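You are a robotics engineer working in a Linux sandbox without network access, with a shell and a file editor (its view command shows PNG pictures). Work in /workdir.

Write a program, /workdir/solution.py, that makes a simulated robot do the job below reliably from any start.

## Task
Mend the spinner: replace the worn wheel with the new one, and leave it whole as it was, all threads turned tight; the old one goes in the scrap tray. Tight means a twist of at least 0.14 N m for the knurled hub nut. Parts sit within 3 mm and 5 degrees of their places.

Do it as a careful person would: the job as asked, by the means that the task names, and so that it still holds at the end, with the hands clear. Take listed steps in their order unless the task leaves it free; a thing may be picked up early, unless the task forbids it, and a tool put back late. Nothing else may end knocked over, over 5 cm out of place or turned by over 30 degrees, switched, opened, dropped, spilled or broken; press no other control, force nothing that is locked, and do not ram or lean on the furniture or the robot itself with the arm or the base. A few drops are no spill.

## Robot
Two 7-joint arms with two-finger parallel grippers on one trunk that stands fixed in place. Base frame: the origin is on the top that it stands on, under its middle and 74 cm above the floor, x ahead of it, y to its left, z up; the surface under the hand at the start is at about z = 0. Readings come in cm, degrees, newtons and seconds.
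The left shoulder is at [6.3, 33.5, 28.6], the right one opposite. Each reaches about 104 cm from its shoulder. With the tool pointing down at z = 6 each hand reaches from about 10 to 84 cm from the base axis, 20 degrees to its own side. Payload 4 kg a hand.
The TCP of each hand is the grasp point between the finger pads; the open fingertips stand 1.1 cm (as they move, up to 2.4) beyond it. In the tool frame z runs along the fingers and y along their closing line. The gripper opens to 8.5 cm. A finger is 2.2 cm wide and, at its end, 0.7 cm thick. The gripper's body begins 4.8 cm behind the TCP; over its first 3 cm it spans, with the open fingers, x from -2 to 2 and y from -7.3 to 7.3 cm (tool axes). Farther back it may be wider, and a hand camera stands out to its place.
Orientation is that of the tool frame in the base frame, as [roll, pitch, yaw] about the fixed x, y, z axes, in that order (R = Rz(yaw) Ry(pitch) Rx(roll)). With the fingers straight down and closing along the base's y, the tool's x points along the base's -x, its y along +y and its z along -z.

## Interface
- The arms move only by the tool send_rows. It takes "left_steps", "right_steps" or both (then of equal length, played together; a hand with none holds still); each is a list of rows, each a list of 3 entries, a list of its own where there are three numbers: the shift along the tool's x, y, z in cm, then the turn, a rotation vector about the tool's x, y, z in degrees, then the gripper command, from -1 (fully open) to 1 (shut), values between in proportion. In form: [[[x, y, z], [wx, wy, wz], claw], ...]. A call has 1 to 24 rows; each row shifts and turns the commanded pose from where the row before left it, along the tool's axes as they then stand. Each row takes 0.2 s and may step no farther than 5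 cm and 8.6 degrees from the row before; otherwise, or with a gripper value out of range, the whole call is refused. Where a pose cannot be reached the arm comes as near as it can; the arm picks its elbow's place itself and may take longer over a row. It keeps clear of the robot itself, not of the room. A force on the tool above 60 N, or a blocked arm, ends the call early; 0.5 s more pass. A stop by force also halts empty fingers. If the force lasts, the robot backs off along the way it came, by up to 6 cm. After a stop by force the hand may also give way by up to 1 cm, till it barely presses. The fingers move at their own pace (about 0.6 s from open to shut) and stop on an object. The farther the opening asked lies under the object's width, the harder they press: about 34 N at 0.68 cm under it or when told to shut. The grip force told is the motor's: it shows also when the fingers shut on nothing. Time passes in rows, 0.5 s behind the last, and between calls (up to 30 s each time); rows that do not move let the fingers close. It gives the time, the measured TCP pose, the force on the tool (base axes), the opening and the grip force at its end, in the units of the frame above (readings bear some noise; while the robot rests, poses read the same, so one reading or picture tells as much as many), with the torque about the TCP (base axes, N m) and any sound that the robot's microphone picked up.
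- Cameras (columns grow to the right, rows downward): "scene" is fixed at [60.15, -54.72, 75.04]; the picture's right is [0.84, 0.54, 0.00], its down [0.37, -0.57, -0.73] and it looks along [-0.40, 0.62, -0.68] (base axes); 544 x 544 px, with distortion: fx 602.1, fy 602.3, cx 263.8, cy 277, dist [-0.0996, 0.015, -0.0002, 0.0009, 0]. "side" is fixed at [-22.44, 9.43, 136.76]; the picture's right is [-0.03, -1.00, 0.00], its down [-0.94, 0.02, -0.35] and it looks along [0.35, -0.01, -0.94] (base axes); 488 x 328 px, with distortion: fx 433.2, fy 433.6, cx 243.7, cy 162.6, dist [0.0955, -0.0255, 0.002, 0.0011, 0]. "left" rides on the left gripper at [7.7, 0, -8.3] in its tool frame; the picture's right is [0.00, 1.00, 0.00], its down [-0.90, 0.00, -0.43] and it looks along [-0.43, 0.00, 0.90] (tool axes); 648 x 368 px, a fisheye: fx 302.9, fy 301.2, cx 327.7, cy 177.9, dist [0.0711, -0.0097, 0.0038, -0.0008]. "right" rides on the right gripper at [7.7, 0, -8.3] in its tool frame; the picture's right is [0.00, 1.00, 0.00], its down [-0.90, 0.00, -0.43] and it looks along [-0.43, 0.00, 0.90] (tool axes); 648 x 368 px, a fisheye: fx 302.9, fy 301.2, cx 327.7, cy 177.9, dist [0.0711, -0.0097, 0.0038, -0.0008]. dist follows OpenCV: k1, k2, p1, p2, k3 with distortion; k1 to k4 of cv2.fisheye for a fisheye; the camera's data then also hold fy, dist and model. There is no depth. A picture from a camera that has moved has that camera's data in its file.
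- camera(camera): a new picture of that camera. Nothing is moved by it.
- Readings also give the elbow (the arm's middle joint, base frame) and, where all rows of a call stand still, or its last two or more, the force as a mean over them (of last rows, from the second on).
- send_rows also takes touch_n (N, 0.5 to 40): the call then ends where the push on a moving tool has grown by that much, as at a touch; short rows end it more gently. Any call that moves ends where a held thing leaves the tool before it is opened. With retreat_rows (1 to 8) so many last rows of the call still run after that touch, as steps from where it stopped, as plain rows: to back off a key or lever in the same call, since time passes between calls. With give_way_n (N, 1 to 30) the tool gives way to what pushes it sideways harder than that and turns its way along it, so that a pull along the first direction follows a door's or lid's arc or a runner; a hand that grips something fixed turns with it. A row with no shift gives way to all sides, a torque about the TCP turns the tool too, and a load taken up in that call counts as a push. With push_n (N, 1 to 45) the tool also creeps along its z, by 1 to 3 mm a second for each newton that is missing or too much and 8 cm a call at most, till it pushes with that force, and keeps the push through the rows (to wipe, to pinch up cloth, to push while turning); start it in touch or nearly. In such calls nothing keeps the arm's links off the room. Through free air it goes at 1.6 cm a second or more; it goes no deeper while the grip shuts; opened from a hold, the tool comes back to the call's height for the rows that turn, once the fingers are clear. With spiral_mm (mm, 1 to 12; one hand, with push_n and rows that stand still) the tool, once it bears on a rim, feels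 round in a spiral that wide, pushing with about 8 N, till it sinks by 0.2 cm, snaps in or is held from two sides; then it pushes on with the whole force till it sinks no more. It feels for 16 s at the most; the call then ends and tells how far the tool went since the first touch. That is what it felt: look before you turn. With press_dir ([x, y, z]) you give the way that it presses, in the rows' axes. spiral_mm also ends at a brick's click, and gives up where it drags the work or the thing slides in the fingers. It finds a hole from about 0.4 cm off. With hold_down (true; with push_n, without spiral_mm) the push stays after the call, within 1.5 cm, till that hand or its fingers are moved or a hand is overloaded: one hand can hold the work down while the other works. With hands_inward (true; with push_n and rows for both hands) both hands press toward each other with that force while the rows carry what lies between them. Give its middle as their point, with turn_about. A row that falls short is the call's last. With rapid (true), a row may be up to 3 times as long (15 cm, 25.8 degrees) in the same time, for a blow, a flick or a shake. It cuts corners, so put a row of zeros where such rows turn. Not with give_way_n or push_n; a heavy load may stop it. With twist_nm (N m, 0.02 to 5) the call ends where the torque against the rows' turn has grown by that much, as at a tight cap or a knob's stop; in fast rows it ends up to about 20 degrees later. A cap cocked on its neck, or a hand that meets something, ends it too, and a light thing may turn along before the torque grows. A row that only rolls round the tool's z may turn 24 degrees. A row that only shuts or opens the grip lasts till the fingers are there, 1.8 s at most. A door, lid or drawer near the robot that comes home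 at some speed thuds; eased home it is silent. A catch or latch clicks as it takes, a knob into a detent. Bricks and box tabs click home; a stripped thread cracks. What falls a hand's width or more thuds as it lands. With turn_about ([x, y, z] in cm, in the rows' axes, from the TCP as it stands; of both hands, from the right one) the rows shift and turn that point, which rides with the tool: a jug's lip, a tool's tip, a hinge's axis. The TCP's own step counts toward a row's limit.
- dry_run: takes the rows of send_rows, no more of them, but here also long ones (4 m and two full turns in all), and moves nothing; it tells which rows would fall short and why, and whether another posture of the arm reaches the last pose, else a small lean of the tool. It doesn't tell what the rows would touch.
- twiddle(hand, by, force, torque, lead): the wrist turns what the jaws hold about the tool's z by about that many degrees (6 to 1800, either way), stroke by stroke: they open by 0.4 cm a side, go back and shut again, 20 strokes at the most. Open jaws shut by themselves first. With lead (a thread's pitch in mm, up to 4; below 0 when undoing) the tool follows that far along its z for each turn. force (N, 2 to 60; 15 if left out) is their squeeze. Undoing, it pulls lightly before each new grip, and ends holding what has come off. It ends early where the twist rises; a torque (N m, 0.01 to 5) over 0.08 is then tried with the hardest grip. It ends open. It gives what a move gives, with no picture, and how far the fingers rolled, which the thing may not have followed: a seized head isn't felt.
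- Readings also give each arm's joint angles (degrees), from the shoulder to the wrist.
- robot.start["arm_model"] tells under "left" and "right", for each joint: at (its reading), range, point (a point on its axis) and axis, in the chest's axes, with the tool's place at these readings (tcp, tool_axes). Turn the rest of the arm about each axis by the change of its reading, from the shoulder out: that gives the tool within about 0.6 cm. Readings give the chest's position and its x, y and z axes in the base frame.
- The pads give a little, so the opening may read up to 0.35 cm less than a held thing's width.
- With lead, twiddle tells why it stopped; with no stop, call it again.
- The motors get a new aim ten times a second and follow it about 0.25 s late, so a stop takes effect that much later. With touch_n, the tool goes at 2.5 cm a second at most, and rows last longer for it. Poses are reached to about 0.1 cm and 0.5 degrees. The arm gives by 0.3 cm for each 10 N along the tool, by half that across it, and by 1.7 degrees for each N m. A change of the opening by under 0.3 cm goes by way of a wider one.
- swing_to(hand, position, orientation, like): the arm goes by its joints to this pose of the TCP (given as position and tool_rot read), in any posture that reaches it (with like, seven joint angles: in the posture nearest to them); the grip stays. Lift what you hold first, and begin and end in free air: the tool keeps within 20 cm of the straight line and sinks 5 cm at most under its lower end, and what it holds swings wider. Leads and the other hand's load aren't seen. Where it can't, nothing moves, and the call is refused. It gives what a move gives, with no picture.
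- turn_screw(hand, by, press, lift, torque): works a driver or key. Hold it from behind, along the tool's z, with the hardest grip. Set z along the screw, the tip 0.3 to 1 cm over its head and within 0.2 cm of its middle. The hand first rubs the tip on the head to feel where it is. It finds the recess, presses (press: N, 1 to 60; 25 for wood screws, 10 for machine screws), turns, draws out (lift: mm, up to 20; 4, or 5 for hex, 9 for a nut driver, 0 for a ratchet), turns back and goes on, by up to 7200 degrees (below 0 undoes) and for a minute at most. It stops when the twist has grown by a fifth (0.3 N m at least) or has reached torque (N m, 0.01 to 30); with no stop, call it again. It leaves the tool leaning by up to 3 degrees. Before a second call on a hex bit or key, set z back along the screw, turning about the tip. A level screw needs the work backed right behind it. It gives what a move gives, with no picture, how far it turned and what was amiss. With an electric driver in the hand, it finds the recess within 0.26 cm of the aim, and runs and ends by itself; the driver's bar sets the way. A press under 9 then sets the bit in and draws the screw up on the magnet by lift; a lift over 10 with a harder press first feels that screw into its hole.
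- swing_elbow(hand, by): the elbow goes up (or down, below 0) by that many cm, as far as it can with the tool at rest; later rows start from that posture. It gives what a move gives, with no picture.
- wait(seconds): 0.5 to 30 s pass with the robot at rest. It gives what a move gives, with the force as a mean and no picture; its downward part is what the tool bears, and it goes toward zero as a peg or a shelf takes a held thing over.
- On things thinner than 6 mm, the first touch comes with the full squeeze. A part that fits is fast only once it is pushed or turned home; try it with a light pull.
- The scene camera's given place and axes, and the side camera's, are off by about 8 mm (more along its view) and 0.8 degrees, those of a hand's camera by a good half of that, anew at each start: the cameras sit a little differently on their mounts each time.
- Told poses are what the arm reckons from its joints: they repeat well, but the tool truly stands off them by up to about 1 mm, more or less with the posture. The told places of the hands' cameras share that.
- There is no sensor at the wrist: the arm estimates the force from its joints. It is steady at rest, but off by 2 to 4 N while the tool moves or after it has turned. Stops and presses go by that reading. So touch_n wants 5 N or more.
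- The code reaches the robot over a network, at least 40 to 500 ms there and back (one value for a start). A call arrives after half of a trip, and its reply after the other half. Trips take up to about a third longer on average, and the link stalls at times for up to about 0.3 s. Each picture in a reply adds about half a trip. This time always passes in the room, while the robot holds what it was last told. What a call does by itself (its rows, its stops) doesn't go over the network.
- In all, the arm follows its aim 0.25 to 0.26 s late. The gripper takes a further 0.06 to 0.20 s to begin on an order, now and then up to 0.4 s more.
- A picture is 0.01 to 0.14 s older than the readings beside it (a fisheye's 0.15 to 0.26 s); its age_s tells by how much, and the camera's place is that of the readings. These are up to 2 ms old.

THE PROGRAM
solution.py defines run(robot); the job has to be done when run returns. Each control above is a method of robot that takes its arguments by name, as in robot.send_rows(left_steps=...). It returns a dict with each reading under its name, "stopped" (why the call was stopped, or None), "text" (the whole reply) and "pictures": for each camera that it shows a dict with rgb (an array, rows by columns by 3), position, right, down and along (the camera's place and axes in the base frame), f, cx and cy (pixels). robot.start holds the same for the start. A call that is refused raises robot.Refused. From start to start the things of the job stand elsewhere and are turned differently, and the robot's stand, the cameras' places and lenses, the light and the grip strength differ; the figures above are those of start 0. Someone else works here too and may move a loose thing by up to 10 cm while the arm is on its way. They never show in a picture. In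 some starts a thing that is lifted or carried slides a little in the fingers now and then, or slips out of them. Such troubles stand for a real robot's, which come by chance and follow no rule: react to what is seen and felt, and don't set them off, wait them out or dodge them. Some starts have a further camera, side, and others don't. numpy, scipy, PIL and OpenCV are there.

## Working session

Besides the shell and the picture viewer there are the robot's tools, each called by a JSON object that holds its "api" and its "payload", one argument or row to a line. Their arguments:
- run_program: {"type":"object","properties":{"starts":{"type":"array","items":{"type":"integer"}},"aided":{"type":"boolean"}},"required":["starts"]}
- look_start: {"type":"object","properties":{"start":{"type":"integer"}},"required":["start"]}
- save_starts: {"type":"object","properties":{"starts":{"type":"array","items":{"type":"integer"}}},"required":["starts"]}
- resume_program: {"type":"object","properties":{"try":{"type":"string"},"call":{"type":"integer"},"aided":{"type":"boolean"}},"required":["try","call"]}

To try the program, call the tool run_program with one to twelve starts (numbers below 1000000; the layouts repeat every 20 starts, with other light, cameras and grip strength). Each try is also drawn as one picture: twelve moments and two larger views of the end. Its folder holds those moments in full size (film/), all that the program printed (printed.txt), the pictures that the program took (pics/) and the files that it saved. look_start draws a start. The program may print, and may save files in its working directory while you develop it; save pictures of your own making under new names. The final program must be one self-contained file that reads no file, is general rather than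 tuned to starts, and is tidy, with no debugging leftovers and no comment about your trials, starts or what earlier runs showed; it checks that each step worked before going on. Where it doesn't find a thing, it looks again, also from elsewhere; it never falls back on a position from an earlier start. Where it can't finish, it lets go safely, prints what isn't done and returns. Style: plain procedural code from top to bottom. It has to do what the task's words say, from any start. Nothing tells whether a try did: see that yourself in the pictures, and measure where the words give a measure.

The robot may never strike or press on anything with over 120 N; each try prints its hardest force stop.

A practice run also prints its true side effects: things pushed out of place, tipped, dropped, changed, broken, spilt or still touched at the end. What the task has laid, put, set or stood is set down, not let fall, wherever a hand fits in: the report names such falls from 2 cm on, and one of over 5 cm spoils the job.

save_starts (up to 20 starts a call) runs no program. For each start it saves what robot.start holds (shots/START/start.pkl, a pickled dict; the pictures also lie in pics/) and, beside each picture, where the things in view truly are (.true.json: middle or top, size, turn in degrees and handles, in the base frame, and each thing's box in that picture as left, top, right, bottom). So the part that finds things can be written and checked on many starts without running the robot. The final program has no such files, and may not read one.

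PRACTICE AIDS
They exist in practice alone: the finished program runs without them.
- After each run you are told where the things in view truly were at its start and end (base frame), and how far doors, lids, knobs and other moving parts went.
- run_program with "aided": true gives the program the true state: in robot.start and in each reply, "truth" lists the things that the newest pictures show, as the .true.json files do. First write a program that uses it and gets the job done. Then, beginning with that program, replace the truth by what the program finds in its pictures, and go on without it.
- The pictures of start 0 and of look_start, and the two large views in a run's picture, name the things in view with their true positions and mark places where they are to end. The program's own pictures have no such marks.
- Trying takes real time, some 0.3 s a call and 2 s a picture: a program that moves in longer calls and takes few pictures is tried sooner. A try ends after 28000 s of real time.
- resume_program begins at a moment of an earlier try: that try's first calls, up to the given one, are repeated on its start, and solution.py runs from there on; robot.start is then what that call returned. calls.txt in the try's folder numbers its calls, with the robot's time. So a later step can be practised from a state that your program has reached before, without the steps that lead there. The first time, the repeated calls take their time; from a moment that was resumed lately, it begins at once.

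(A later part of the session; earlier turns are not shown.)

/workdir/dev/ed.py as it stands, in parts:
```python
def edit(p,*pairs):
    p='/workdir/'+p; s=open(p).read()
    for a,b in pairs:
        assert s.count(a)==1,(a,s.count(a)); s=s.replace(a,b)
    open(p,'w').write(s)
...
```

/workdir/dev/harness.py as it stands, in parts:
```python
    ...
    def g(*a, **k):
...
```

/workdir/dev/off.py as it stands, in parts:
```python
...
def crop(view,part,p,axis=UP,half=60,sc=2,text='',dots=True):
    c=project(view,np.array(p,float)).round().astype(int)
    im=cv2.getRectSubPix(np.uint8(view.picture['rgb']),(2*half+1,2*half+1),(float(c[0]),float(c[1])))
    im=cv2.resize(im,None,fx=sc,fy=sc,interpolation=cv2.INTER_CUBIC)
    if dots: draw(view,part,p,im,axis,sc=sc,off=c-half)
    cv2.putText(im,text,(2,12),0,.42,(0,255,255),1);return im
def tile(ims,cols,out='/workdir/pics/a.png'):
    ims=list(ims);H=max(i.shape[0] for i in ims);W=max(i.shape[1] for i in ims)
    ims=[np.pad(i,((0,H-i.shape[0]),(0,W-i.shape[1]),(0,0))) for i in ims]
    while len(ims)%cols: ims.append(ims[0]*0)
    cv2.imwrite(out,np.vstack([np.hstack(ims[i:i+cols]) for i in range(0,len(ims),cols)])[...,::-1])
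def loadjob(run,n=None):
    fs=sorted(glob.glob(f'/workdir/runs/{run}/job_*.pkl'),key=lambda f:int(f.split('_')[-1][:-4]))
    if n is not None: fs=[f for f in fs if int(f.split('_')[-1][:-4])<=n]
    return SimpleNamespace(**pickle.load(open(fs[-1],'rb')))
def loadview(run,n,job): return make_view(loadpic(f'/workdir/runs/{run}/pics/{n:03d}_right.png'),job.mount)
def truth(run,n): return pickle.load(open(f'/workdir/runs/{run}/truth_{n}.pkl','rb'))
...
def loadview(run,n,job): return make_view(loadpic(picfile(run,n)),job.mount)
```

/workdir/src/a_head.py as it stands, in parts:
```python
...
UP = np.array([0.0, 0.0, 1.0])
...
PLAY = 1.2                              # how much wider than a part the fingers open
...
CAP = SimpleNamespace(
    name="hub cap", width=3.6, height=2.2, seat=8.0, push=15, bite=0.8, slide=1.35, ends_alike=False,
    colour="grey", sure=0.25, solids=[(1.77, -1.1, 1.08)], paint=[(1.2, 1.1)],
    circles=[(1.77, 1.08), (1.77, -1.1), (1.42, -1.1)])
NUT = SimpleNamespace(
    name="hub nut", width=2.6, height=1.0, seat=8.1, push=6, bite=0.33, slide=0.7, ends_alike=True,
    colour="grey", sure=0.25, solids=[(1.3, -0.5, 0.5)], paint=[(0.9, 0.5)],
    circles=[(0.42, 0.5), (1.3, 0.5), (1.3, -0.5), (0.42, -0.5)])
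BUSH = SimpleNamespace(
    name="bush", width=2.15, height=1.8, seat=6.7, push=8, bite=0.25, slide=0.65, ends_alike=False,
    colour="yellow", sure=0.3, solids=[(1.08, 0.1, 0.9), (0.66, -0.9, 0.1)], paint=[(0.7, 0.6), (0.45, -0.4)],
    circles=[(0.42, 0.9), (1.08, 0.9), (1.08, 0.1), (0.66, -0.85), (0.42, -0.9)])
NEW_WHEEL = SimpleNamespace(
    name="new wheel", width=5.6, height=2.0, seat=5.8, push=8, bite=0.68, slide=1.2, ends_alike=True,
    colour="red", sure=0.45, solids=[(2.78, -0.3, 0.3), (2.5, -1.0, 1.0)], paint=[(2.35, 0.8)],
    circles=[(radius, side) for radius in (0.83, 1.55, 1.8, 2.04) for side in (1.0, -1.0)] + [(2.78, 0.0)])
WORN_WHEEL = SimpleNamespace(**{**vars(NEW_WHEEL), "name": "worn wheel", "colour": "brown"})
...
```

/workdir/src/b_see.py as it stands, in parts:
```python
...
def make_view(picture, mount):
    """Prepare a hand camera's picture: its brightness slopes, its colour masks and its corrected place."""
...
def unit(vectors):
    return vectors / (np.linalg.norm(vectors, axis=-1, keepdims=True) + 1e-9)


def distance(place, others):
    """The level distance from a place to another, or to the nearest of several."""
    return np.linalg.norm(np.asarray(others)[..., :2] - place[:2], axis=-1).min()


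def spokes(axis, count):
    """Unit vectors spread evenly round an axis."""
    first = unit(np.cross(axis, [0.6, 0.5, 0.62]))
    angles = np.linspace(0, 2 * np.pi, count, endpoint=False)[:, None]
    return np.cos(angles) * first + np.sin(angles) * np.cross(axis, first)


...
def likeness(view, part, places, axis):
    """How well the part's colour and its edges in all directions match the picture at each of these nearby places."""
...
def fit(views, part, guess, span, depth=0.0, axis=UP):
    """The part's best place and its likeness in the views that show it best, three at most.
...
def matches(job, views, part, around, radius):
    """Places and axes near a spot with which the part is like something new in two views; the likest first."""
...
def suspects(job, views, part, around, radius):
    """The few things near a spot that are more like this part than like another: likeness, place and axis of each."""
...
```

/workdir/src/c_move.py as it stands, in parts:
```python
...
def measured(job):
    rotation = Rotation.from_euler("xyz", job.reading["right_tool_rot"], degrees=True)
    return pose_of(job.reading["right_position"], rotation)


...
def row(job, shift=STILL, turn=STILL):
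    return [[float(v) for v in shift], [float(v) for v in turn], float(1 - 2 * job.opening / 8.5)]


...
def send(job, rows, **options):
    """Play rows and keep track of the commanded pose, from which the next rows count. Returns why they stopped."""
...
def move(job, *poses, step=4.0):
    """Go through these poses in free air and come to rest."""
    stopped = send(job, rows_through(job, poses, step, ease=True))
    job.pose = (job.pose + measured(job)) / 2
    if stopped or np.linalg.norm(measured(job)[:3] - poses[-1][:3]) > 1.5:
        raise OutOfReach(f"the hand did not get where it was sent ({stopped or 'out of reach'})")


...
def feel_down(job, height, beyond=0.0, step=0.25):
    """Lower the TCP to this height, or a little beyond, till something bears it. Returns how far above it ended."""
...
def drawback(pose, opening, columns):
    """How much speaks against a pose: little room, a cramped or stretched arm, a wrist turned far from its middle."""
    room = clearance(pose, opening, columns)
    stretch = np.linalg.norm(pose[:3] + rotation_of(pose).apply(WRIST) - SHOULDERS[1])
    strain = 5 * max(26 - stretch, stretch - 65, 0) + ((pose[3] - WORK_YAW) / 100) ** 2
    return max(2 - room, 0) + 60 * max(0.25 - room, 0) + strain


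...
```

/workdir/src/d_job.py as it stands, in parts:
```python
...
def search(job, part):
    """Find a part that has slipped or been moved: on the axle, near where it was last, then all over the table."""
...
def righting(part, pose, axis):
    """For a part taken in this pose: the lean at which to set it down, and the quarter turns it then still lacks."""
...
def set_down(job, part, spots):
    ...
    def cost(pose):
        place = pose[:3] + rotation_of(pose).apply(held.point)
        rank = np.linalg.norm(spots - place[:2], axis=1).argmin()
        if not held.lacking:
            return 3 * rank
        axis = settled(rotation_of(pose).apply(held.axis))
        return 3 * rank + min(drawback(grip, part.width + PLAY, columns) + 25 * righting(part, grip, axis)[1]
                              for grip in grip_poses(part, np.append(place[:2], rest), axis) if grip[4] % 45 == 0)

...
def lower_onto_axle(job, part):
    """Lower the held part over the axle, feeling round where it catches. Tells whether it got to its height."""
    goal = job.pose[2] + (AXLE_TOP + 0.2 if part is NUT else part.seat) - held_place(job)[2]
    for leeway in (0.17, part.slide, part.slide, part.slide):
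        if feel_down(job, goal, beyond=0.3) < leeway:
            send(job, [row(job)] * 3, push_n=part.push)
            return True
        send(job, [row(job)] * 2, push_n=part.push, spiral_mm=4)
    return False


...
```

```bash
cd /workdir && dev/lg 028_start26 10 116 bush | grep -vE "^#[0-9]+ rows[0-9]+ \[.* w 8\.5|^choose.* 14 -[0-9]+ 0 0" | cut -c1-140 | uniq -f1 | head -90; grep suspects runs/028_start26/log.txt | cut -c1-250
```

```text
#12 cam bush [16.2,1.3,0.9] y0 t180
>bring bush mount 
>take bush 0 
choose [16.03 1.44 2.71 -180 0 0]
#14 rows11 [16.06 1.48 5.47 -180 0.1 -0.1] Fz-2.2 w 3.32
#15 cam bush [16.2,1.3,0.9] y0 t180
fit [-0 -0 -1] = ([15.74 1.13 1.04] 0.137) err [-0.46 -0.17 0.14]
#16 rows1 [16.04 1.48 5.46 -180 0.1 -0.1] Fz-2.1 w 3.92
#17 rows3 [16.08 1.46 14.02 -180 0.1 0] Fz-2.2 w 3.96
>search bush 
#18 rows6 [21.89 2.08 13.98 -180 0 0.1] Fz-2.0 w 1.32
#19 rows15 T [21.88 2.05 9.44 -180.1 0 0.2] Fz2.6 w 1.32
<felt_on_axle = False
>look_round bush [16.03 1.44 1.04] 
#23 cam bush [16.2,1.3,0.9] y0 t180
>take bush 0 
choose [15.76 1.56 2.84 -195 -15 0]
#31 rows10 [15.73 1.5 5.61 -194.9 -15 0.3] Fz1.5 w 3.4
#32 cam bush [16.2,1.3,0.9] y0 t180
fit [-0 -0 -1] = ([15.22 2.27 1.02] 0.043) err [-0.98 0.97 0.12]
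#33 rows4 [15.74 1.51 5.62 -194.9 -15 0.2] Fz1.4 w 3.4
#34 rows7 T [15.71 1.49 2.92 -195 -15 0.3] Fz-1.1 w 3.4
#35 rows1 [15.72 1.49 2.91 -194.9 -15 0.3] Fz-0.9 w 2.16
>park bush 
choose [14.86 12.76 2.79 -120 -15 0]
#37 rows24 [14.92 12.77 5.9 -120.3 -15.1 0.1] Fz-0.6 w 2.16
#38 rows5 T [14.97 12.81 3.77 -120.4 -15.1 0.1] Fz0.1 w 2.16 TOUCH
#39 rows1 T [14.9 12.75 3.4 -120.3 -15.1 0.1] Fz-0.3 w 2.16
#40 rows11 T [14.94 12.78 2.91 -120.3 -15.1 0.1] Fz0.2 w 2.16 TOUCH
#41 rows7 T [14.94 12.78 2.91 -120.4 -15.1 0.1] Fz0.8 w 2.16 TOUCH
#42 cam bush [15.2,13.2,0.9] y74 t180
INHAND let_go brass axle bush [0.24 0.01 0.06] tilt 180
#43 rows1 [14.94 12.78 2.9 -120.4 -15.1 0.1] Fz0.1 w 3.44
#44 rows5 [14.9 12.85 5.75 -120.3 -15.1 0.1] Fz-1.8 w 3.44
>search bush 
>look_round bush [15.08 13.01 0.9] 
#47 cam 
>take bush 0 
choose [15.88 13.81 2.64 -150 -45 0]
#55 rows18 [15.93 13.77 5.4 -150 -44.9 0.1] Fz-0.8 w 3.4
#56 cam 
fit [-0 -0 -1] = ([15.1 13.26 0.95] 0.792)
#57 rows4 [15.92 13.77 5.42 -150 -44.9 0.1] Fz-0.9 w 3.4
#58 rows7 T [15.96 13.73 2.7 -150 -44.9 0.1] Fz1.5 w 3.4
#59 rows1 [15.96 13.73 2.69 -150 -44.9 0.1] Fz1.4 w 2.16
>park bush 
choose [13.26 13 2.59 -180 45.05 0]
#61 rows19 [13.25 12.96 5.63 -179.6 45 0.3] Fz0.8 w 2.16
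#62 rows5 T [13.23 12.96 3.18 -179.6 45 0.3] Fz1.7 w 2.11
#63 rows11 T [13.22 12.97 2.4 -179.6 45 0.2] Fz1.3 w 2.11 TOUCH
#64 rows1 [13.22 12.96 2.4 -179.6 45 0.3] Fz0.5 w 3.4
#65 rows6 [13.24 12.97 5.5 -179.6 45 0.2] Fz-2.5 w 3.4
>search bush 
>look_round bush [14.96 12.98 1.07] 
#69 cam bush [15.0,12.7,1.0] y89 t90
>take bush 0 
choose [16.42 12.74 2.77 -181.08 -45 0]
#77 rows14 [16.39 12.76 7.98 -181.4 -45.1 0.3] Fz-3.4 w 3.36
#78 rows4 [16.39 12.76 7.98 -181.4 -45 0.3] Fz-3.3 w 3.36
#79 rows13 T [16.39 12.78 2.69 -181.5 -45.1 0.4] Fz0.9 w 3.36
#80 rows1 [16.44 12.71 2.79 -181 -45 -0.3] Fz0.6 w 2.2
>park bush 
choose [13.47 13.41 2.59 -195 45 0]
#82 rows17 [13.53 13.43 5.62 -195.6 45 -0.7] Fz1.3 w 2.2
#83 rows5 T [13.49 13.44 3.27 -195.5 45 -0.7] Fz0.7 w 2.2
#84 rows11 T [13.48 13.44 2.42 -195.5 45 -0.6] Fz0.6 w 2.2 TOUCH
#85 cam bush [15.2,13.1,1.1] y146 t0
INHAND let_go brass axle bush [0.36 -0.11 -0.13] tilt 0
#86 rows1 [13.48 13.44 2.42 -195.5 45 -0.6] Fz-0.3 w 3.36
#87 rows5 [13.5 13.37 5.19 -195.5 45 -0.6] Fz-2.1 w 3.36
>search bush 
>look_round bush [15.02 13.04 0.9] 
#89 rows24 [13.36 13.96 13.99 -53.7 -0 -0.2] Fz-0.7 w 8.48
#90 rows7 [13.32 14.08 14.04 -30.1 0.1 -0] Fz-0.2 w 8.48
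#91 cam bush [15.1,13.1,0.9] y144 t0
#93 rows17 [16 14.85 13.98 -119.8 -0.3 0.1] Fz-0.5 w 8.48
#94 cam bush [15.1,13.1,0.9] y144 t0
#96 rows17 [16.75 12.02 13.96 -210 -0.2 0] Fz-2.6 w 8.48
#97 cam bush [15.1,13.1,0.9] y144 t0
>take bush 0 
choose [14.85 13.13 3.71 -120 0 0]
#99 rows18 [14.84 13.08 6.55 -120 -0.1 0] Fz0.0 w 3.32
#100 cam bush [15.1,13.1,0.9] y144 t0
fit [0 0 1] = ([14.9 13.09 1.04] 0.861) err [-0.2 -0.01 0.14]
#101 rows4 [14.85 13.08 6.47 -120 -0.1 0] Fz-0.3 w 3.32
#102 rows7 T [14.89 13.05 3.69 -120 -0.2 -0] Fz-0.3 w 3.32
#103 rows1 [14.9 13.05 3.7 -120 -0.2 -0] Fz-0.8 w 2.16
>mount bush 
#104 rows17 [21.92 2.05 13.68 -120 -0.1 0] Fz-0.8 w 2.16
>lower_onto_axle bush 
  <suspects (  ) bush [19.32  5.1  11.42] 20 = ((0.556 [16.03  1.44  1.04] [-0. -0. -1.]))
    <suspects (  ) bush [16.03  1.44  1.04] 20 = ((0.660 [16.01  1.49  1.02] [-0.05  0.06 -1.  ]))
      <suspects (  ) bush [15.08 13.01  0.9 ] 20 = ((0.705 [15.08 13.34  0.95] [ 0.03  0.07 -1.  ]))
      <suspects (  ) bush [14.96 12.98  1.07] 20 = ((0.500 [14.78 12.77  1.2 ] [ 1.   -0.02  0.02]))
      <suspects (  ) bush [15.02 13.04  0.9 ] 20 = ((0.855 [14.85 13.13  1.04] [0. 0. 1.]))
```

```bash
cd /workdir && dev/e 024 | grep -A3 -E "start54|start5\b" | cut -c1-400; grep -nE "bring|suspects" runs/024_start54/log.txt | cut -c1-200
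```

```text
== 024_start5 
   [bush mount] sp take@154 sear@162 take@164 sp 
   [hub nut mount] sear@186 (0.538 [23.4 29.3 0.5] [0. 0. 1.]) take@195 tw0.39
== 024_start8 
--
== 024_start54 
   [new wheel mount] park@125 take@133 
   [bush mount] DROP@156 sear@158 (0.432 [19.1 -8.6 0.9] [ 0.0 -0.1 -0.9]) take@167 sear@178 (0.440 [19.0 -8.6 1.0] [ 0.0 -0.2 -0.9]) take@187 sear@196 (0.554 [19.2 -8.9 1.2 ] [0.9 0.2 0.0]) take@205 park@210 let[-0.0,0.0,0.1]t90@216 sear@218 (0.556 [17.5 -9.4 1.2] [ 0.7 -0.6 0.0]) take@228 park@234 let[0.1,0.0,0.1]t90@240 sear@242 (0.572 [17.4 -9.6 1.2] [ 0.7 -0.7 0.0]) take@251 park@256 let[-0.1
== 024_start55 
30:>bring hub cap park [call 15]
52:>bring hub nut park [call 28]
120:>bring bush park [call 87]
142:>bring worn wheel scrap [call 100]
172:>bring new wheel mount [call 118]
225:>bring bush mount [call 149]
255:    <suspects (  ) bush [18.25 -8.27  6.14] 20 = ((0.432 [19.1  -8.63  0.92] [ 0.01 -0.15 -0.99]))
285:    <suspects (  ) bush [19.1  -8.63  0.92] 20 = ((0.440 [19.08 -8.68  1.01] [ 0.07 -0.25 -0.97]))
312:    <suspects (  ) bush [19.08 -8.68  1.01] 20 = ((0.554 [19.2  -8.97  1.2 ] [0.97 0.25 0.03]))
347:      <suspects (  ) bush [18.01 -9.01  1.07] 20 = ((0.556 [17.59 -9.44  1.22] [ 0.73 -0.69  0.02]))
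383:      <suspects (  ) bush [18.04 -9.06  1.07] 20 = ((0.572 [17.47 -9.61  1.25] [ 0.7  -0.71  0.06]))
419:      <suspects (  ) bush [18.03 -8.99  1.07] 20 = ((0.584 [17.99 -8.97  1.22] [ 0.7  -0.72  0.01]))
455:      <suspects (  ) bush [27.02 13.02  0.9 ] 20 = ((0.832 [27.25 12.86  1.04] [-0.04  0.05  1.  ]))
487:>bring hub nut mount [call 315]
574:>bring hub cap mount [call 387]
```

```bash
cd /workdir && dev/lg 024_start54 149 290 bush | grep -vE "^#[0-9]+ rows[0-9]+ \[.* w 8\.[45]|^choose.* 14 -[0-9]+ 0 0" | cut -c1-170 | uniq -f1 | head -120
```

```text
#149 rows4 T [22.16 1.96 9.17 -119.9 0.2 -0.2] Fz0.4 w 2.53 TOUCH
<felt_on_axle = True
>bring bush mount 
>take bush 0 
choose [18.02 -9.03 3.57 -120 0 0]
#151 rows10 [17.96 -9.04 6.4 -119.9 -0.3 0.1] Fz0.9 w 3.31
#152 cam bush [18.0,-8.9,0.9] y-86 t0
fit [0 0 1] = ([18.03 -9.02 0.9] 0.899) err [0.03 -0.12 0]
#153 rows4 [17.97 -9.02 6.41 -119.9 -0.2 0.1] Fz1.1 w 3.31
#154 rows8 T [18.02 -8.92 3.56 -119.9 -0.3 0.1] Fz-1.0 w 3.31
#155 rows1 [18.02 -8.93 3.58 -119.9 -0.2 0.1] Fz-0.6 w 2.07
>mount bush 
#156 rows16 [18.54 -7.48 14.06 -119.9 -0 0.1] Fz0.6 w 0.0 stopped in row 9 (right hand): the held thing left the tool
#157 rows1 [18.55 -7.5 14.05 -119.9 -0 0.1] Fz0.6 w 0.6
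#158 rows1 [18.55 -7.5 14.05 -119.9 -0 0.1] Fz0.8 w 0.6
>search bush 
>look_round bush [18.25 -8.27 6.14] 
#161 cam bush [19.1,-8.9,0.9] y-84 t67
>take bush 0 
choose [19.76 -9.29 2.61 -45 45 0]
#169 rows24 [19.74 -9.32 11.23 -45 15 -0.3] Fz-2.5 w 3.36
#170 rows7 [19.72 -9.31 5.46 -45 44.9 0] Fz-1.0 w 3.36
#171 cam bush [19.1,-8.9,0.9] y-84 t67
fit [-0 -0 -1] = ([18.78 -9.06 0.92] 0.311) err [-0.32 -0.16 0.02]
#172 rows4 [19.73 -9.31 5.46 -45 44.8 0] Fz-1.3 w 3.36
#173 rows8 T [19.73 -9.3 2.6 -45 44.8 0] Fz0.7 w 3.36
#174 rows1 [19.74 -9.32 2.61 -45 45.1 0] Fz-0.6 w 2.44
#175 rows1 [19.75 -9.32 2.61 -45 45.1 0] Fz-0.5 w 3.4
#176 rows5 [19.75 -9.33 5.43 -45 45.1 0] Fz-1.7 w 3.4
#177 rows1 [19.75 -9.33 5.42 -45 45.1 0] Fz-1.7 w 4.0
#178 rows6 [19.83 -9.26 14.06 -45.3 0.5 0.1] Fz0.1 w 4.0
>search bush 
>look_round bush [19.1 -8.63 0.92] 
#181 cam bush [19.1,-8.9,0.9] y-84 t67
>take bush 0 
choose [18.98 -8.26 2.62 -75.33 -15 0]
#189 rows24 [18.95 -8.31 5.95 -75.3 -14.8 -0.2] Fz0.8 w 3.36
#190 rows4 [18.95 -8.29 5.96 -75.3 -14.8 -0.2] Fz1.3 w 3.36
#191 rows9 T [18.99 -8.3 2.5 -75.3 -14.8 -0.2] Fz-1.2 w 3.36
#192 rows1 [18.98 -8.27 2.6 -75.4 -15.1 -0] Fz0.7 w 1.79
#193 rows1 [18.98 -8.28 2.59 -75.4 -15.1 -0] Fz-0.7 w 3.36
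#194 rows6 [19.04 -8.24 5.87 -75.4 -15 -0] Fz-1.5 w 3.36
#195 rows1 [19.03 -8.25 5.85 -75.4 -15.1 -0] Fz-1.5 w 3.96
#196 rows3 [18.98 -8.23 13.97 -75.4 -15 -0] Fz-1.0 w 3.96
>search bush 
>look_round bush [19.08 -8.68 1.01] 
#199 cam bush [19.2,-9.0,1.0] y-75 t90
>take bush 0 
choose [19.68 -8.84 3.12 -165.79 0 0]
#207 rows12 [19.68 -8.85 6.22 -165.5 -0.1 0.1] Fz-1.0 w 3.31
#208 rows4 [19.68 -8.85 6.23 -165.5 -0.1 0.1] Fz-1.2 w 3.31
#209 rows8 T [19.66 -8.83 3.17 -165.5 -0.1 0.1] Fz1.5 w 3.31
#210 rows1 [19.66 -8.84 3.18 -166 -0.1 0.1] Fz1.2 w 2.21
>park bush 
choose [18.34 -9.34 3.05 -225 -0.05 0]
#212 rows14 [18.3 -9.33 6.16 -225 -0.1 0] Fz1.0 w 2.21
#213 rows5 T [18.33 -9.35 3.68 -225 -0.1 0] Fz-2.3 w 2.21
#214 rows11 T [18.3 -9.27 3.19 -224.9 -0.1 0] Fz2.3 w 2.21 TOUCH
#215 rows7 T [18.35 -9.35 3.18 -225 -0.1 0] Fz0.1 w 2.21 TOUCH
#216 cam bush [18.0,-9.0,1.1] y-134 t90
INHAND let_go brass axle bush [-0.02 0 0.1] tilt 90
#217 rows1 [18.35 -9.34 3.17 -225 -0.1 0] Fz-0.7 w 3.36
#218 rows6 [18.34 -9.3 6.38 -224.9 -0.1 0] Fz-0.8 w 3.36
>search bush 
>look_round bush [18.01 -9.01 1.07] 
#222 cam bush [17.5,-9.4,1.0] y-135 t90
>take bush 0 
choose [17.95 -9.79 3.14 -43.43 0 0]
#230 rows24 [17.87 -9.76 7.83 -43.5 0 -0.2] Fz-3.2 w 3.36
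#231 rows3 [17.92 -9.76 6.27 -43.5 0.1 -0.1] Fz-1.3 w 3.36
#232 rows4 [17.92 -9.75 6.29 -43.5 0.1 -0.1] Fz-1.3 w 3.36
#233 rows8 T [17.89 -9.78 3.23 -43.5 0 -0.1] Fz-0.9 w 3.36
#234 rows1 [17.91 -9.78 3.33 -43.6 0.1 -0.1] Fz3.3 w 2.16
>park bush 
choose [18.33 -9.33 3.19 -45 0.05 0]
#236 rows6 [18.36 -9.4 6.21 -45.1 0.1 0.1] Fz-1.8 w 2.16
#237 rows5 T [18.33 -9.42 3.89 -45.1 0.1 0] Fz-0.3 w 2.16
#238 rows11 T [18.37 -9.38 3.35 -45.1 0.1 0.1] Fz0.6 w 2.16 TOUCH
#239 rows7 T [18.37 -9.39 3.35 -45.1 0.1 0.1] Fz0.6 w 2.16 TOUCH
#240 cam bush [18.0,-9.0,1.1] y-136 t90
INHAND let_go brass axle bush [0.07 0.01 0.14] tilt 90
#241 rows1 [18.36 -9.39 3.34 -45.1 0.1 0.1] Fz-0.1 w 3.4
#242 rows6 [18.32 -9.38 6.49 -45.1 0.1 0.1] Fz1.5 w 3.4
>search bush 
>look_round bush [18.04 -9.06 1.07] 
#245 cam bush [17.4,-9.6,1.0] y-135 t90
>take bush 0 
choose [17.82 -9.96 3.17 -225.57 0 0]
#253 rows8 [17.78 -10 6.37 -225.5 0.1 0.2] Fz3.0 w 3.36
#254 rows4 [17.88 -9.94 6.39 -225.5 0.1 0.1] Fz2.6 w 3.36
#255 rows8 T [17.86 -9.99 3.12 -225.5 0.1 0.2] Fz-1.3 w 3.36
#256 rows1 [17.87 -9.99 3.13 -225.5 0.1 0.2] Fz-1.0 w 2.21
>park bush 
choose [18.39 -9.39 2.95 -225 0.05 0]
#258 rows6 [18.41 -9.46 5.87 -225.1 -0 0] Fz-0.6 w 2.21
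#259 rows5 T [18.37 -9.4 3.59 -225.1 0 0.1] Fz-0.5 w 2.21
#260 rows11 T [18.42 -9.38 3.11 -225.1 -0 0] Fz-0.3 w 2.21 TOUCH
#261 rows7 T [18.42 -9.38 3.11 -225.1 -0 0] Fz1.1 w 2.21 TOUCH
#262 cam bush [18.0,-8.9,1.1] y-135 t90
INHAND let_go brass axle bush [-0.08 -0.04 0.13] tilt 90
#263 rows1 [18.42 -9.38 3.1 -225.1 -0 0] Fz0.3 w 3.36
#264 rows6 [18.44 -9.38 6.24 -225.1 -0.1 0] Fz0.1 w 3.36
>search bush 
>look_round bush [18.03 -8.99 1.07] 
#268 cam bush [17.9,-8.9,1.0] y-135 t90
>take bush 0 
choose [19.14 -10.15 2.79 -45.77 45 0]
#276 rows24 [19.09 -10.11 11.34 -45.5 15.1 -0] Fz0.1 w 3.4
#277 rows7 [19.11 -10.15 5.95 -45.5 44.9 0.3] Fz0.0 w 3.4
#278 rows4 [19.12 -10.15 5.94 -45.5 44.9 0.3] Fz0.5 w 3.4
#279 rows8 T [19.09 -10.1 2.81 -45.5 44.9 0.3] Fz-0.5 w 3.4
#280 rows1 [19.14 -10.18 2.8 -46 44.9 -0.4] Fz-1.5 w 2.21
>park bush 
choose [25.47 13.41 2.58 -15 -45.05 0]
#282 rows24 [25.47 13.43 6.99 -14.6 -37.5 -0.2] Fz0.0 w 2.21
#283 rows4 [25.45 13.4 5.62 -14.9 -44.8 0] Fz-0.2 w 2.21
#284 rows5 T [25.49 13.38 3.23 -14.8 -44.8 0] Fz-0.5 w 2.21
#285 rows11 T [25.5 13.42 2.63 -14.9 -44.8 0] Fz-1.1 w 2.21 TOUCH
#286 cam bush [27.2,13.0,0.9] y-106 t1
INHAND let_go brass axle bush [-0.09 0.03 0.17] tilt 1
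```

```bash
cd /workdir && dev/lg 024_start5 135 182 bush | cut -c1-170; dev/lg 024_start54 118 134 new | cut -c1-150
```

```text
choose [30.88 23.01 3.57 -120 0 0]
#136 rows10 [30.92 23.05 6.44 -119.9 0.3 -0.2] Fz0.4 w 3.4
#137 cam bush [31.0,23.1,0.9] y-90 t0
fit [0 0 1] = ([30.88 23 0.9] 0.811) err [-0.12 -0.1 0]
#138 rows4 [30.92 23.04 6.45 -119.9 0.3 -0.2] Fz-0.1 w 3.4
#139 rows8 T [30.87 23.06 3.54 -119.9 0.3 -0.2] Fz0.9 w 3.4
#140 rows1 [30.86 23.05 3.54 -119.9 0.3 -0.2] Fz0.1 w 2.12
>mount bush 
#141 rows16 [26.92 12 13.53 -120.4 -0.1 0.2] Fz-1.9 w 2.12
>lower_onto_axle bush 
#142 cam bush [26.9,12.1,10.9] y-90 t1
INHAND lower_onto_axle brass axle bush [0.13 -0.08 -0.01] tilt 1
#143 rows18 T [26.95 12.01 12.16 -120.4 -0.1 0.2] Fz1.4 w 2.12 TOUCH
#144 rows13 T [26.98 12.03 11.16 -120.4 -0.2 0.2] Fz-0.7 w 2.12 TOUCH
#145 rows9 T [27.01 12.04 11.15 -120.4 -0.1 0.2] Fz1.2 w 2.12 TOUCH
#146 rows2 {'push_n': 8,'spiral_mm': 4} [27.06 11.96 9.32 -120.9 -0.1 -1] Fz9.9 w 2.08 {'the right tool went since the first touch': [0.12,-0.04,-0.03]}
#147 rows2 T [27.07 11.95 9.31 -120.9 -0.1 -1] Fz12.7 w 2.08
#148 rows3 {'push_n': 8} [27.07 11.95 9.31 -120.9 -0.2 -1] Fz7.8 w 2.08
#149 cam bush [27.0,12.0,6.7] y-86 t1
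INHAND let_go brass axle bush [0.06 -0.04 -0.03] tilt 1
#150 rows1 [27.04 11.98 9.31 -120.9 -0.2 -1] Fz1.2 w 3.4
#151 rows5 [28.13 11.64 11.83 -121.4 0.1 0.1] Fz0.9 w 3.4
>felt_on_axle bush 
#152 rows5 [27.47 11.87 11.82 -121.4 0 0.6] Fz0.5 w 1.32
#153 rows8 T [27.42 11.82 11.11 -121.4 0 0.6] Fz0.4 w 1.32 TOUCH
#154 rows6 T [27.4 11.83 11.09 -121.4 0 0.6] Fz1.8 w 1.32 TOUCH
<felt_on_axle = True
>take bush 0 
choose [26.94 12 10.43 -120 0 0]
#156 rows5 [27.02 12.02 13.26 -119.9 -0 0.1] Fz-0.7 w 3.32
#157 rows8 T [27 11.97 10.45 -119.9 -0 0.1] Fz2.1 w 3.32
#158 rows1 [27 11.96 10.45 -119.9 -0 0.1] Fz1.7 w 0.76
#159 rows1 [27 11.96 10.44 -119.9 -0 0.1] Fz1.4 w 3.32
#160 rows5 [27.06 12.02 13.26 -119.9 -0 0.1] Fz0.9 w 3.32
#161 rows1 [27.06 12.02 13.25 -119.9 -0 0.1] Fz1.1 w 3.93
#162 rows1 [27.03 11.99 14.08 -119.9 0.1 0.1] Fz0.1 w 3.93
>search bush 
>felt_on_axle bush 
#163 rows5 [26.89 12 14.02 -119.9 -0 0.1] Fz2.3 w 1.32
#164 rows15 T [26.88 11.97 10.02 -119.9 -0 0.1] Fz1.1 w 1.32 TOUCH
<felt_on_axle = True
>take bush 0 
choose [26.94 12 9.36 -90 0 0]
#166 rows9 [27 12 12.12 -90.2 0.5 -0.2] Fz1.2 w 3.32
#167 rows7 T [27 12.01 9.36 -90.2 0.5 -0.2] Fz-0.9 w 3.32
#168 rows1 [27 12.01 9.36 -90.2 0.1 0.2] Fz-2.2 w 2.12
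#169 rows13 [26.98 11.98 13.05 -90.2 0.1 0.1] Fz-4.5 w 2.12
>mount bush 
#170 rows9 [26.91 12 13.66 -120 0.1 -0.1] Fz-2.5 w 2.12
>lower_onto_axle bush 
#171 cam bush [26.9,12.0,11.0] y-117 t0
INHAND lower_onto_axle brass axle bush [0 -0 -0.01] tilt 0
#172 rows19 T [26.96 12 11.18 -120 0 -0.1] Fz2.4 w 2.12 TOUCH
#173 rows9 T [26.96 12.01 11.18 -120 0.1 -0.1] Fz-0.2 w 2.12 TOUCH
#174 rows2 {'push_n': 8,'spiral_mm': 4} [27.01 11.96 9.35 -120 0.5 -0] Fz-0.4 w 2.12 stopped in row 2 (right hand): it sank and bears again,or is held from two sides {'th
#175 rows2 T [27.01 11.96 9.35 -120 0.5 -0] Fz0.6 w 2.12 TOUCH
#176 rows3 {'push_n': 8} [27.01 11.96 9.35 -120 0.5 -0] Fz8.0 w 2.12
#177 cam bush [27.0,12.0,6.7] y-118 t0
INHAND let_go brass axle bush [0.02 -0.03 -0.02] tilt 0
#178 rows1 [27.01 11.96 9.34 -120 0.5 -0] Fz-1.2 w 3.32
#179 rows5 [27 11.96 11.68 -120 0.6 0] Fz-1.6 w 3.32
>felt_on_axle bush 
#180 rows5 [26.94 12 11.68 -120 0.1 -0.2] Fz-1.8 w 1.32
#181 rows8 T [26.96 11.99 10.04 -120 0 -0.1] Fz2.8 w 1.32 TOUCH
<felt_on_axle = True
>bring hub nut mount 
>take hub nut 0 
choose [24.88 23 2.56 -120 0 0]
#118 cam new [13.3,23.9,1.0] y47 t0
<find_rectangle scrap tray = scrap tray@[27.1 -25]
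<fit () worn wheel (27.100 -25.000 1.400) 5 = ([27.34 -25.32 1.4] 0.701) err [0.14 -0.32 0]
>bring new wheel mount 
>take new wheel 0 
choose [13.58 23.77 2.34 -195 -15 0]
#120 rows24 [15.01 21.78 16.1 -179.5 -11.9 0.1] Fz-2.0 w 6.83
#121 rows8 [13.38 23.79 5.43 -194.5 -15.3 0.1] Fz-0.8 w 6.83
#122 cam new [13.3,23.9,1.0] y47 t0
fit [0 0 1] = ([13.19 23.91 1] 0.944) err [-0.11 0.01 0]
#123 rows4 [13.14 23.9 5.44 -195 -15.3 0.1] Fz-1.5 w 6.83
#124 rows8 T [13.11 23.87 2.31 -195 -15.3 0.1] Fz0.7 w 6.83
#125 rows1 [13.11 23.84 2.31 -194.9 -15.1 -0.3] Fz0.3 w 5.57
>park new wheel 
choose [26.97 16.95 2.31 -120 -15.15 0]
#127 rows24 [26.86 16.86 5.29 -120.3 -15.2 0.2] Fz-0.2 w 5.57
#128 rows4 T [26.88 16.92 3.54 -120.3 -15.1 0.2] Fz0.5 w 5.57
#129 rows15 T [26.89 16.91 2.32 -120.2 -15.1 -0.1] Fz-0.5 w 5.57 TOUCH
#130 cam new [27.0,17.1,1.0] y121 t0
INHAND let_go new wheel [0.16 0 -0.03] tilt 0
#131 rows1 [26.88 16.92 2.31 -120.2 -15.1 -0.1] Fz-1.1 w 6.83
#132 rows6 [26.94 16.89 5.35 -120.2 -15.1 -0.1] Fz-0.7 w 6.83
#133 cam new [27.0,17.1,1.0] y121 t0
fit [0 0 1] = ([26.93 16.98 1] 0.979) err [-0.07 -0.12 0]
>take new wheel 0 
choose [26.93 16.98 2.31 -120 0 0]
```

```bash
cd /workdir && grep -E "#1(4[4-9]|5[0-3]) " runs/024_start5/log.txt | grep -v camera | cut -c1-420; echo; python - <<'E'
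import glob,re
import numpy as np
# lateral jump on the first free move after a spiral
for d in sorted(glob.glob('/workdir/runs/02[1-4]*')):
    L=[l for l in open(d+'/log.txt') if re.match(r'\s*#\d+ rows',l)]
    P=[np.array(re.search(r' t\d+ \[([^]]*)\]',l).group(1).split(),float) for l in L]
    F=[np.array(re.search(r' F \[([^]]*)\]',l).group(1).split(','),float) for l in L]
    out=[]
    for i,l in enumerate(L):
        if 'spiral' in l:
            j=max(np.linalg.norm(P[k][:2]-P[i][:2]) for k in range(i,min(i+5,len(L))));f=max(np.linalg.norm(F[k][:2]) for k in range(i,min(i+5,len(L))))
            out.append('%s%.2f/%.0f'%('s' if 'stopped' in l else 'N',j,f))
    print(d[-11:],' '.join(out),end=' | ')
E
```

```text
      #144 rows13 {'touch_n': 5.5} t292 [  26.98   12.03   11.16 -120.4    -0.2     0.2 ] F [-0.2, 0.4, -0.7] Tz 0.08 w 2.12 g 41 j7 3.7 ez 62 TOUCH 
      #145 rows9 {'touch_n': 5.5} t293 [  27.01   12.04   11.15 -120.4    -0.1     0.2 ] F [-0.3, -1.2, 1.2] Tz -0.01 w 2.12 g 41 j7 3.7 ez 62 TOUCH 
      #146 rows2 {'push_n': 8, 'spiral_mm': 4} t311 [  27.06   11.96    9.32 -120.9    -0.1    -1.  ] F [-18.8, -0.6, 9.9] Tz -0.03 w 2.08 g 41 j7 4.1 ez 61  {'the right tool went since the first touch': [0.12, -0.04, -0.03]}
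      #147 rows2 {'touch_n': 5.5} t312 [  27.07   11.95    9.31 -120.9    -0.1    -1.  ] F [-14.6, -2.0, 12.7] Tz 0.01 w 2.08 g 41 j7 4.0 ez 61  
      #148 rows3 {'push_n': 8} t313 [  27.07   11.95    9.31 -120.9    -0.2    -1.  ] F [-13.6, 0.7, 7.8] Tz 0.01 w 2.08 g 41 j7 4.0 ez 61  
    #150 rows1  t315 [  27.04   11.98    9.31 -120.9    -0.2    -1.  ] F [2.5, 0.9, 1.2] Tz -0.03 w 3.4 g 0 j7 3.9 ez 61  
    #151 rows5  t316 [  28.13   11.64   11.83 -121.4     0.1     0.1 ] F [2.9, 0.7, 0.9] Tz -0.08 w 3.4 g 0 j7 3.0 ez 62  
      #152 rows5  t318 [  27.47   11.87   11.82 -121.4     0.      0.6 ] F [4.9, 0.2, 0.5] Tz -0.08 w 1.32 g 0 j7 1.6 ez 62  
      #153 rows8 {'touch_n': 5.5} t319 [  27.42   11.82   11.11 -121.4     0.      0.6 ] F [-1.4, -0.3, 0.4] Tz 0.06 w 1.32 g 0 j7 1.6 ez 62 TOUCH 

021_start10  | 021_start12 s0.02/2 | 021_start13  | 021_start14  | 021_start15 s0.03/3 | 021_start17 s0.04/2 s0.04/2 | 021_start23 N0.17/3 N0.09/16 | 021_start25  | 022_start20 s0.04/3 s0.05/2 | 022_start21  | 022_start22 s0.04/2 s0.04/2 | 022_start24  | 022_start26  | 022_start27  | 022_start28  | 022_start29  | 022_start30 s0.09/3 s0.04/3 | 022_start31  | 022_start36  | 022_start38  | 023_start40  | 023_start41 s0.04/2 | 023_start42 N0.03/13 | 023_start43  | 023_start44 s0.06/3 | 023_start45  | 023_start46  | 023_start47 s0.04/3 | 023_start48 s0.01/2 s0.20/7 | 023_start49 s0.04/3 | 023_start50  | 023_start51 s0.02/2 | 024_start10 s0.07/4 | /024_start3 s0.02/3 | /024_start5 N1.12/19 s0.01/2 | 024_start52  | 024_start53 s0.07/2 | 024_start54 s0.09/2 | 024_start55 s0.04/2 | 024_start56 N0.09/4 | 024_start57  | 024_start58 s0.05/4 s0.02/3 | 024_start59  | /024_start8 s0.02/2 | 
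```

```bash
cd /workdir && python - <<'E'
exec(open('/workdir/dev/ed.py').read())
edit('src/d_job.py',('''        if feel_down(job, goal, beyond=0.3) < leeway:
            send(job, [row(job)] * 3, push_n=part.push)
            return True
''','''        feel_down(job, goal, beyond=0.3)
        send(job, [row(job)] * 3, push_n=part.push)
        if measured(job)[2] < goal + leeway:
            return True
'''),
('''        return 3 * rank + min(drawback(grip, part.width + PLAY, columns) + 25 * righting(part, grip, axis)[1]
''','''        return 3 * rank + min(3 * drawback(grip, part.width + PLAY, columns) + 50 * righting(part, grip, axis)[1]
'''))
edit('src/c_move.py',('''    job.pose = (job.pose + measured(job)) / 2
    if stopped or np.linalg.norm(measured(job)[:3] - poses[-1][:3]) > 1.5:
''','''    miss = np.linalg.norm(measured(job)[:3] - poses[-1][:3])
    job.pose = measured(job) if miss > 0.25 else (job.pose + measured(job)) / 2
    if stopped or miss > 1.5:
'''))
E
cat > dev/rounds.py <<'E'
# every look_round of some runs: (run, call, part, spot, radius, camera calls, truth)
import re,os
NAMES={'hub cap':('hub cap',CAP),'hub nut':('knurled hub nut',NUT),'bush':('brass axle bush',BUSH),'new wheel':('new wheel',NEW_WHEEL),'worn wheel':('worn wheel',WORN_WHEEL)}
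def rounds(pat):
    for d in sorted(glob.glob(f'/workdir/runs/{pat}*')):
        if not os.path.exists(d+'/first.pkl'): continue
        run=d.split('/')[-1];cur=None;first=True
        for l in open(d+'/log.txt'):
            if '>search' in l: first=True
            m=re.match(r'\s*>look_round (.*?) \[(.*?)\] (\d+ )?\[call (\d+)\]',l)
            if m: cur=SimpleNamespace(run=run,name=m.group(1),part=NAMES[m.group(1)][1],spot=np.array(m.group(2).split(),float),radius=20 if first else 4,call=int(m.group(4)),cams=[]);first=False
            c=re.match(r'\s*#(\d+) camera',l)
            if c and cur: cur.cams.append(int(c.group(1)))
            if cur and len(cur.cams)==3:
                T=[truth(run,n).get(NAMES[cur.name][0]) for n in cur.cams];T=[t for t in T if t]
                cur.true=T[-1] if T else None;cur.seen=len(T)
                yield cur;cur=None
def load(r):
    job=loadjob(r.run,r.call)
    job.first_views=[make_view(q,job.mount) for q in pickle.load(open(f'/workdir/runs/{r.run}/first.pkl','rb'))]
    return job,[loadview(r.run,n,job) for n in r.cams]
E
cat > dev/t43.py <<'E'
exec(open('/workdir/dev/off.py').read());exec(open('/workdir/dev/rounds.py').read())
cv2.setNumThreads(1)
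R=[];seen=set()
for r in rounds('02'):
    key=(r.run,r.name,*np.round(r.spot[:2]/5),*(np.round(r.true['centre']) if r.true else ()))
    if key not in seen and eval(sys.argv[2]): seen.add(key);R.append(r)
for r in R[int(sys.argv[1])::2]:
    t=time.time();job,views=load(r)
    S=suspects(job,views,r.part,r.spot,r.radius)
    c=np.array(r.true['centre']) if r.true else np.array([99,99,0])
    print(r.run[:3]+r.run[-2:],r.call,r.name,'r',r.radius,'d%.0f'%distance(c,r.spot),'seen',r.seen,'t',r.true and r.true['tilt'],'%ds'%(time.time()-t),
      ' | '.join('T %.2f %s t%.0f'%(s,p-c,np.degrees(np.arccos(a[2].clip(-1,1)))) if distance(p,c)<1.5 else 'f %.2f %s d%.0f'%(s,p.round(0),distance(p,r.spot)) for s,p,a in S if s>0.17),flush=True)
E
cat > dev/b43 <<'E'
#!/bin/bash
export OMP_NUM_THREADS=1 OPENBLAS_NUM_THREADS=1
python /workdir/dev/t43.py 0 "$1" > /tmp/b0 2>&1 & python /workdir/dev/t43.py 1 "$1" > /tmp/b1 2>&1; wait; sort /tmp/b0 /tmp/b1 | sed -E 's/ +/ /g'
E
chmod +x dev/b43; time dev/b43 "r.true and 8<r.true['tilt']%90<82"
```

```text
02110 174 hub nut r 20 d3 seen 3 t 153 26s T 0.45 [ 0.03 -0.11 0.09] t30 | f 0.19 [26. -1. 2.] d18
02114 181 bush r 20 d5 seen 3 t 67 9s T 0.49 [-0.05 0.03 0.11] t61
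02123 132 bush r 20 d14 seen 3 t 67 8s T 0.22 [-0.33 0.2 0.09] t74
02123 155 bush r 4 d0 seen 3 t 67 8s T 0.53 [-0.05 -0.06 0.28] t62
02123 408 new wheel r 20 d3 seen 3 t 30 22s T 0.88 [ 0.02 -0.07 0.25] t29 | f 0.34 [22. 5. 3.] d7
02227 254 worn wheel r 20 d3 seen 3 t 12 13s T 0.79 [-0.08 -0.06 0.24] t14
02228 229 hub nut r 20 d3 seen 3 t 154 27s T 0.47 [ 0.06 -0.07 0.12] t25
02230 153 new wheel r 20 d5 seen 3 t 166 19s T 1.01 [-0.05 -0.05 0.08] t12 | f 0.39 [28. 9. 2.] d14
02342 98 bush r 20 d3 seen 3 t 67 11s T 0.67 [ 0.03 -0.02 0.08] t64
02454 158 bush r 20 d1 seen 3 t 67 15s T 0.43 [-0. 0.25 0. ] t170
02459 117 hub nut r 4 d61 seen 2 t 79 1s 
02459 126 hub nut r 4 d58 seen 2 t 79 0s 
02459 136 hub nut r 4 d65 seen 1 t 79 3s 
02540 103 hub nut r 4 d21 seen 3 t 134 0s 
02540 33 hub nut r 20 d2 seen 3 t 134 21s T 0.41 [-0.07 0.04 -0.03] t45 | f 0.19 [20. 16. 1.] d18
02540 74 hub nut r 4 d21 seen 3 t 134 0s 
02540 84 hub nut r 4 d28 seen 2 t 134 1s 
02540 94 hub nut r 4 d7 seen 3 t 134 1s 
real	1m42.887s
user	3m10.877s
sys	0m0.817s
```

```bash
cd /workdir && cat > dev/t44.py <<'E'
exec(open('/workdir/dev/off.py').read());exec(open('/workdir/dev/rounds.py').read())
ims=[]
for r in [r for r in rounds('024_start54') if r.call in (158,178)]+[r for r in rounds('023_start42') if r.call==98]:
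    job,views=load(r);c=np.array(r.true['centre'])
    (p,s),ax=max(((fit(views,BUSH,c,0.3,0.3,ax),ax) for ax in unit(spokes(UP,36)+0.42*UP)),key=lambda o:o[0][1])
    p2,s2=fit(views,BUSH,c,0.5,0.3,-UP)
    print(r.true,p,s,ax,[likeness(v,BUSH,p[None],ax) for v in views],p2,s2)
    print([(g.round(1),a.round(1)) for g,a in matches(job,views,BUSH,r.spot,4)][:8])
    for v in views: ims+= [crop(v,BUSH,p,ax,half=30,sc=3,dots=False),crop(v,BUSH,p,ax,half=30,sc=3)]
tile(ims,6)
E
python dev/t44.py
```

```text
{'name': 'brass axle bush', 'centre': [19.1, -8.9, 0.9], 'size': [2.2, 2.1, 1.8], 'yaw': -84.0, 'tilt': 67, 'foot_top_z': [-0.4, 2.2]} [19.08 -8.97  1.06] 0.68320984 [0.91 0.16 0.39] [array([0.6], dtype=float32), array([0.7], dtype=float32), array([0.75], dtype=float32)] [19.08 -8.6   0.83] 0.4219984
[(array([19.4, -8.7,  0.9]), array([0., 0., 1.])), (array([19.4, -9. ,  0.9]), array([0., 0., 1.])), (array([19. , -8.8,  0.9]), array([-0., -0., -1.])), (array([19. , -9. ,  0.9]), array([-0., -0., -1.])), (array([19.4, -9.1,  1.1]), array([-1. ,  0.1,  0. ])), (array([19.4, -8.7,  1.1]), array([-0.1, -1. ,  0. ])), (array([19.3, -9. ,  1.1]), array([ 1. , -0.1, -0. ])), (array([19.1, -9.1,  1.1]), array([ 1. , -0.1, -0. ]))]
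{'name': 'brass axle bush', 'centre': [19.1, -8.9, 0.9], 'size': [2.2, 2.1, 1.8], 'yaw': -84.0, 'tilt': 67, 'foot_top_z': [-0.4, 2.2]} [19.11 -8.95  1.11] 0.69551295 [0.91 0.16 0.39] [array([0.68], dtype=float32), array([0.66], dtype=float32), array([0.75], dtype=float32)] [18.97 -8.67  0.83] 0.42752066
[(array([19.4, -8.7,  0.9]), array([0., 0., 1.])), (array([19.4, -9. ,  0.9]), array([0., 0., 1.])), (array([18.9, -8.9,  0.9]), array([-0., -0., -1.])), (array([18.9, -9. ,  0.9]), array([-0., -0., -1.])), (array([19.4, -9. ,  1.1]), array([-0.1, -1. ,  0. ])), (array([19.2, -9. ,  1.1]), array([ 1. , -0.1, -0. ])), (array([19.2, -8.9,  1.1]), array([ 1. , -0.1, -0. ])), (array([19.4, -9. ,  1.1]), array([-0.1, -1. ,  0. ]))]
{'name': 'brass axle bush', 'centre': [14.8, 14.8, 0.9], 'size': [2.2, 2.1, 1.8], 'yaw': -92.0, 'tilt': 67, 'foot_top_z': [-0.7, 2.5]} [14.84 14.75  0.99] 0.6821618 [0.6  0.7  0.39] [array([0.61], dtype=float32), array([0.83], dtype=float32), array([0.61], dtype=float32)] [14.92 14.81  1.42] 0.42438087
[(array([15.2, 14.8,  0.9]), array([0., 0., 1.])), (array([15.2, 14.8,  1.1]), array([-0.8, -0.6,  0. ])), (array([15.2, 15. ,  1.1]), array([-0.9,  0.5,  0. ])), (array([15.2, 15. ,  1.1]), array([-1. ,  0.1,  0. ])), (array([15.2, 14.5,  0.9]), array([-0., -0., -1.])), (array([15.3, 14.8,  1.1]), array([ 0.8,  0.6, -0. ])), (array([15.2, 14.8,  1.1]), array([0.5, 0.9, 0. ])), (array([15.2, 14.2,  1.1]), array([-0.5, -0.9,  0. ]))]
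```

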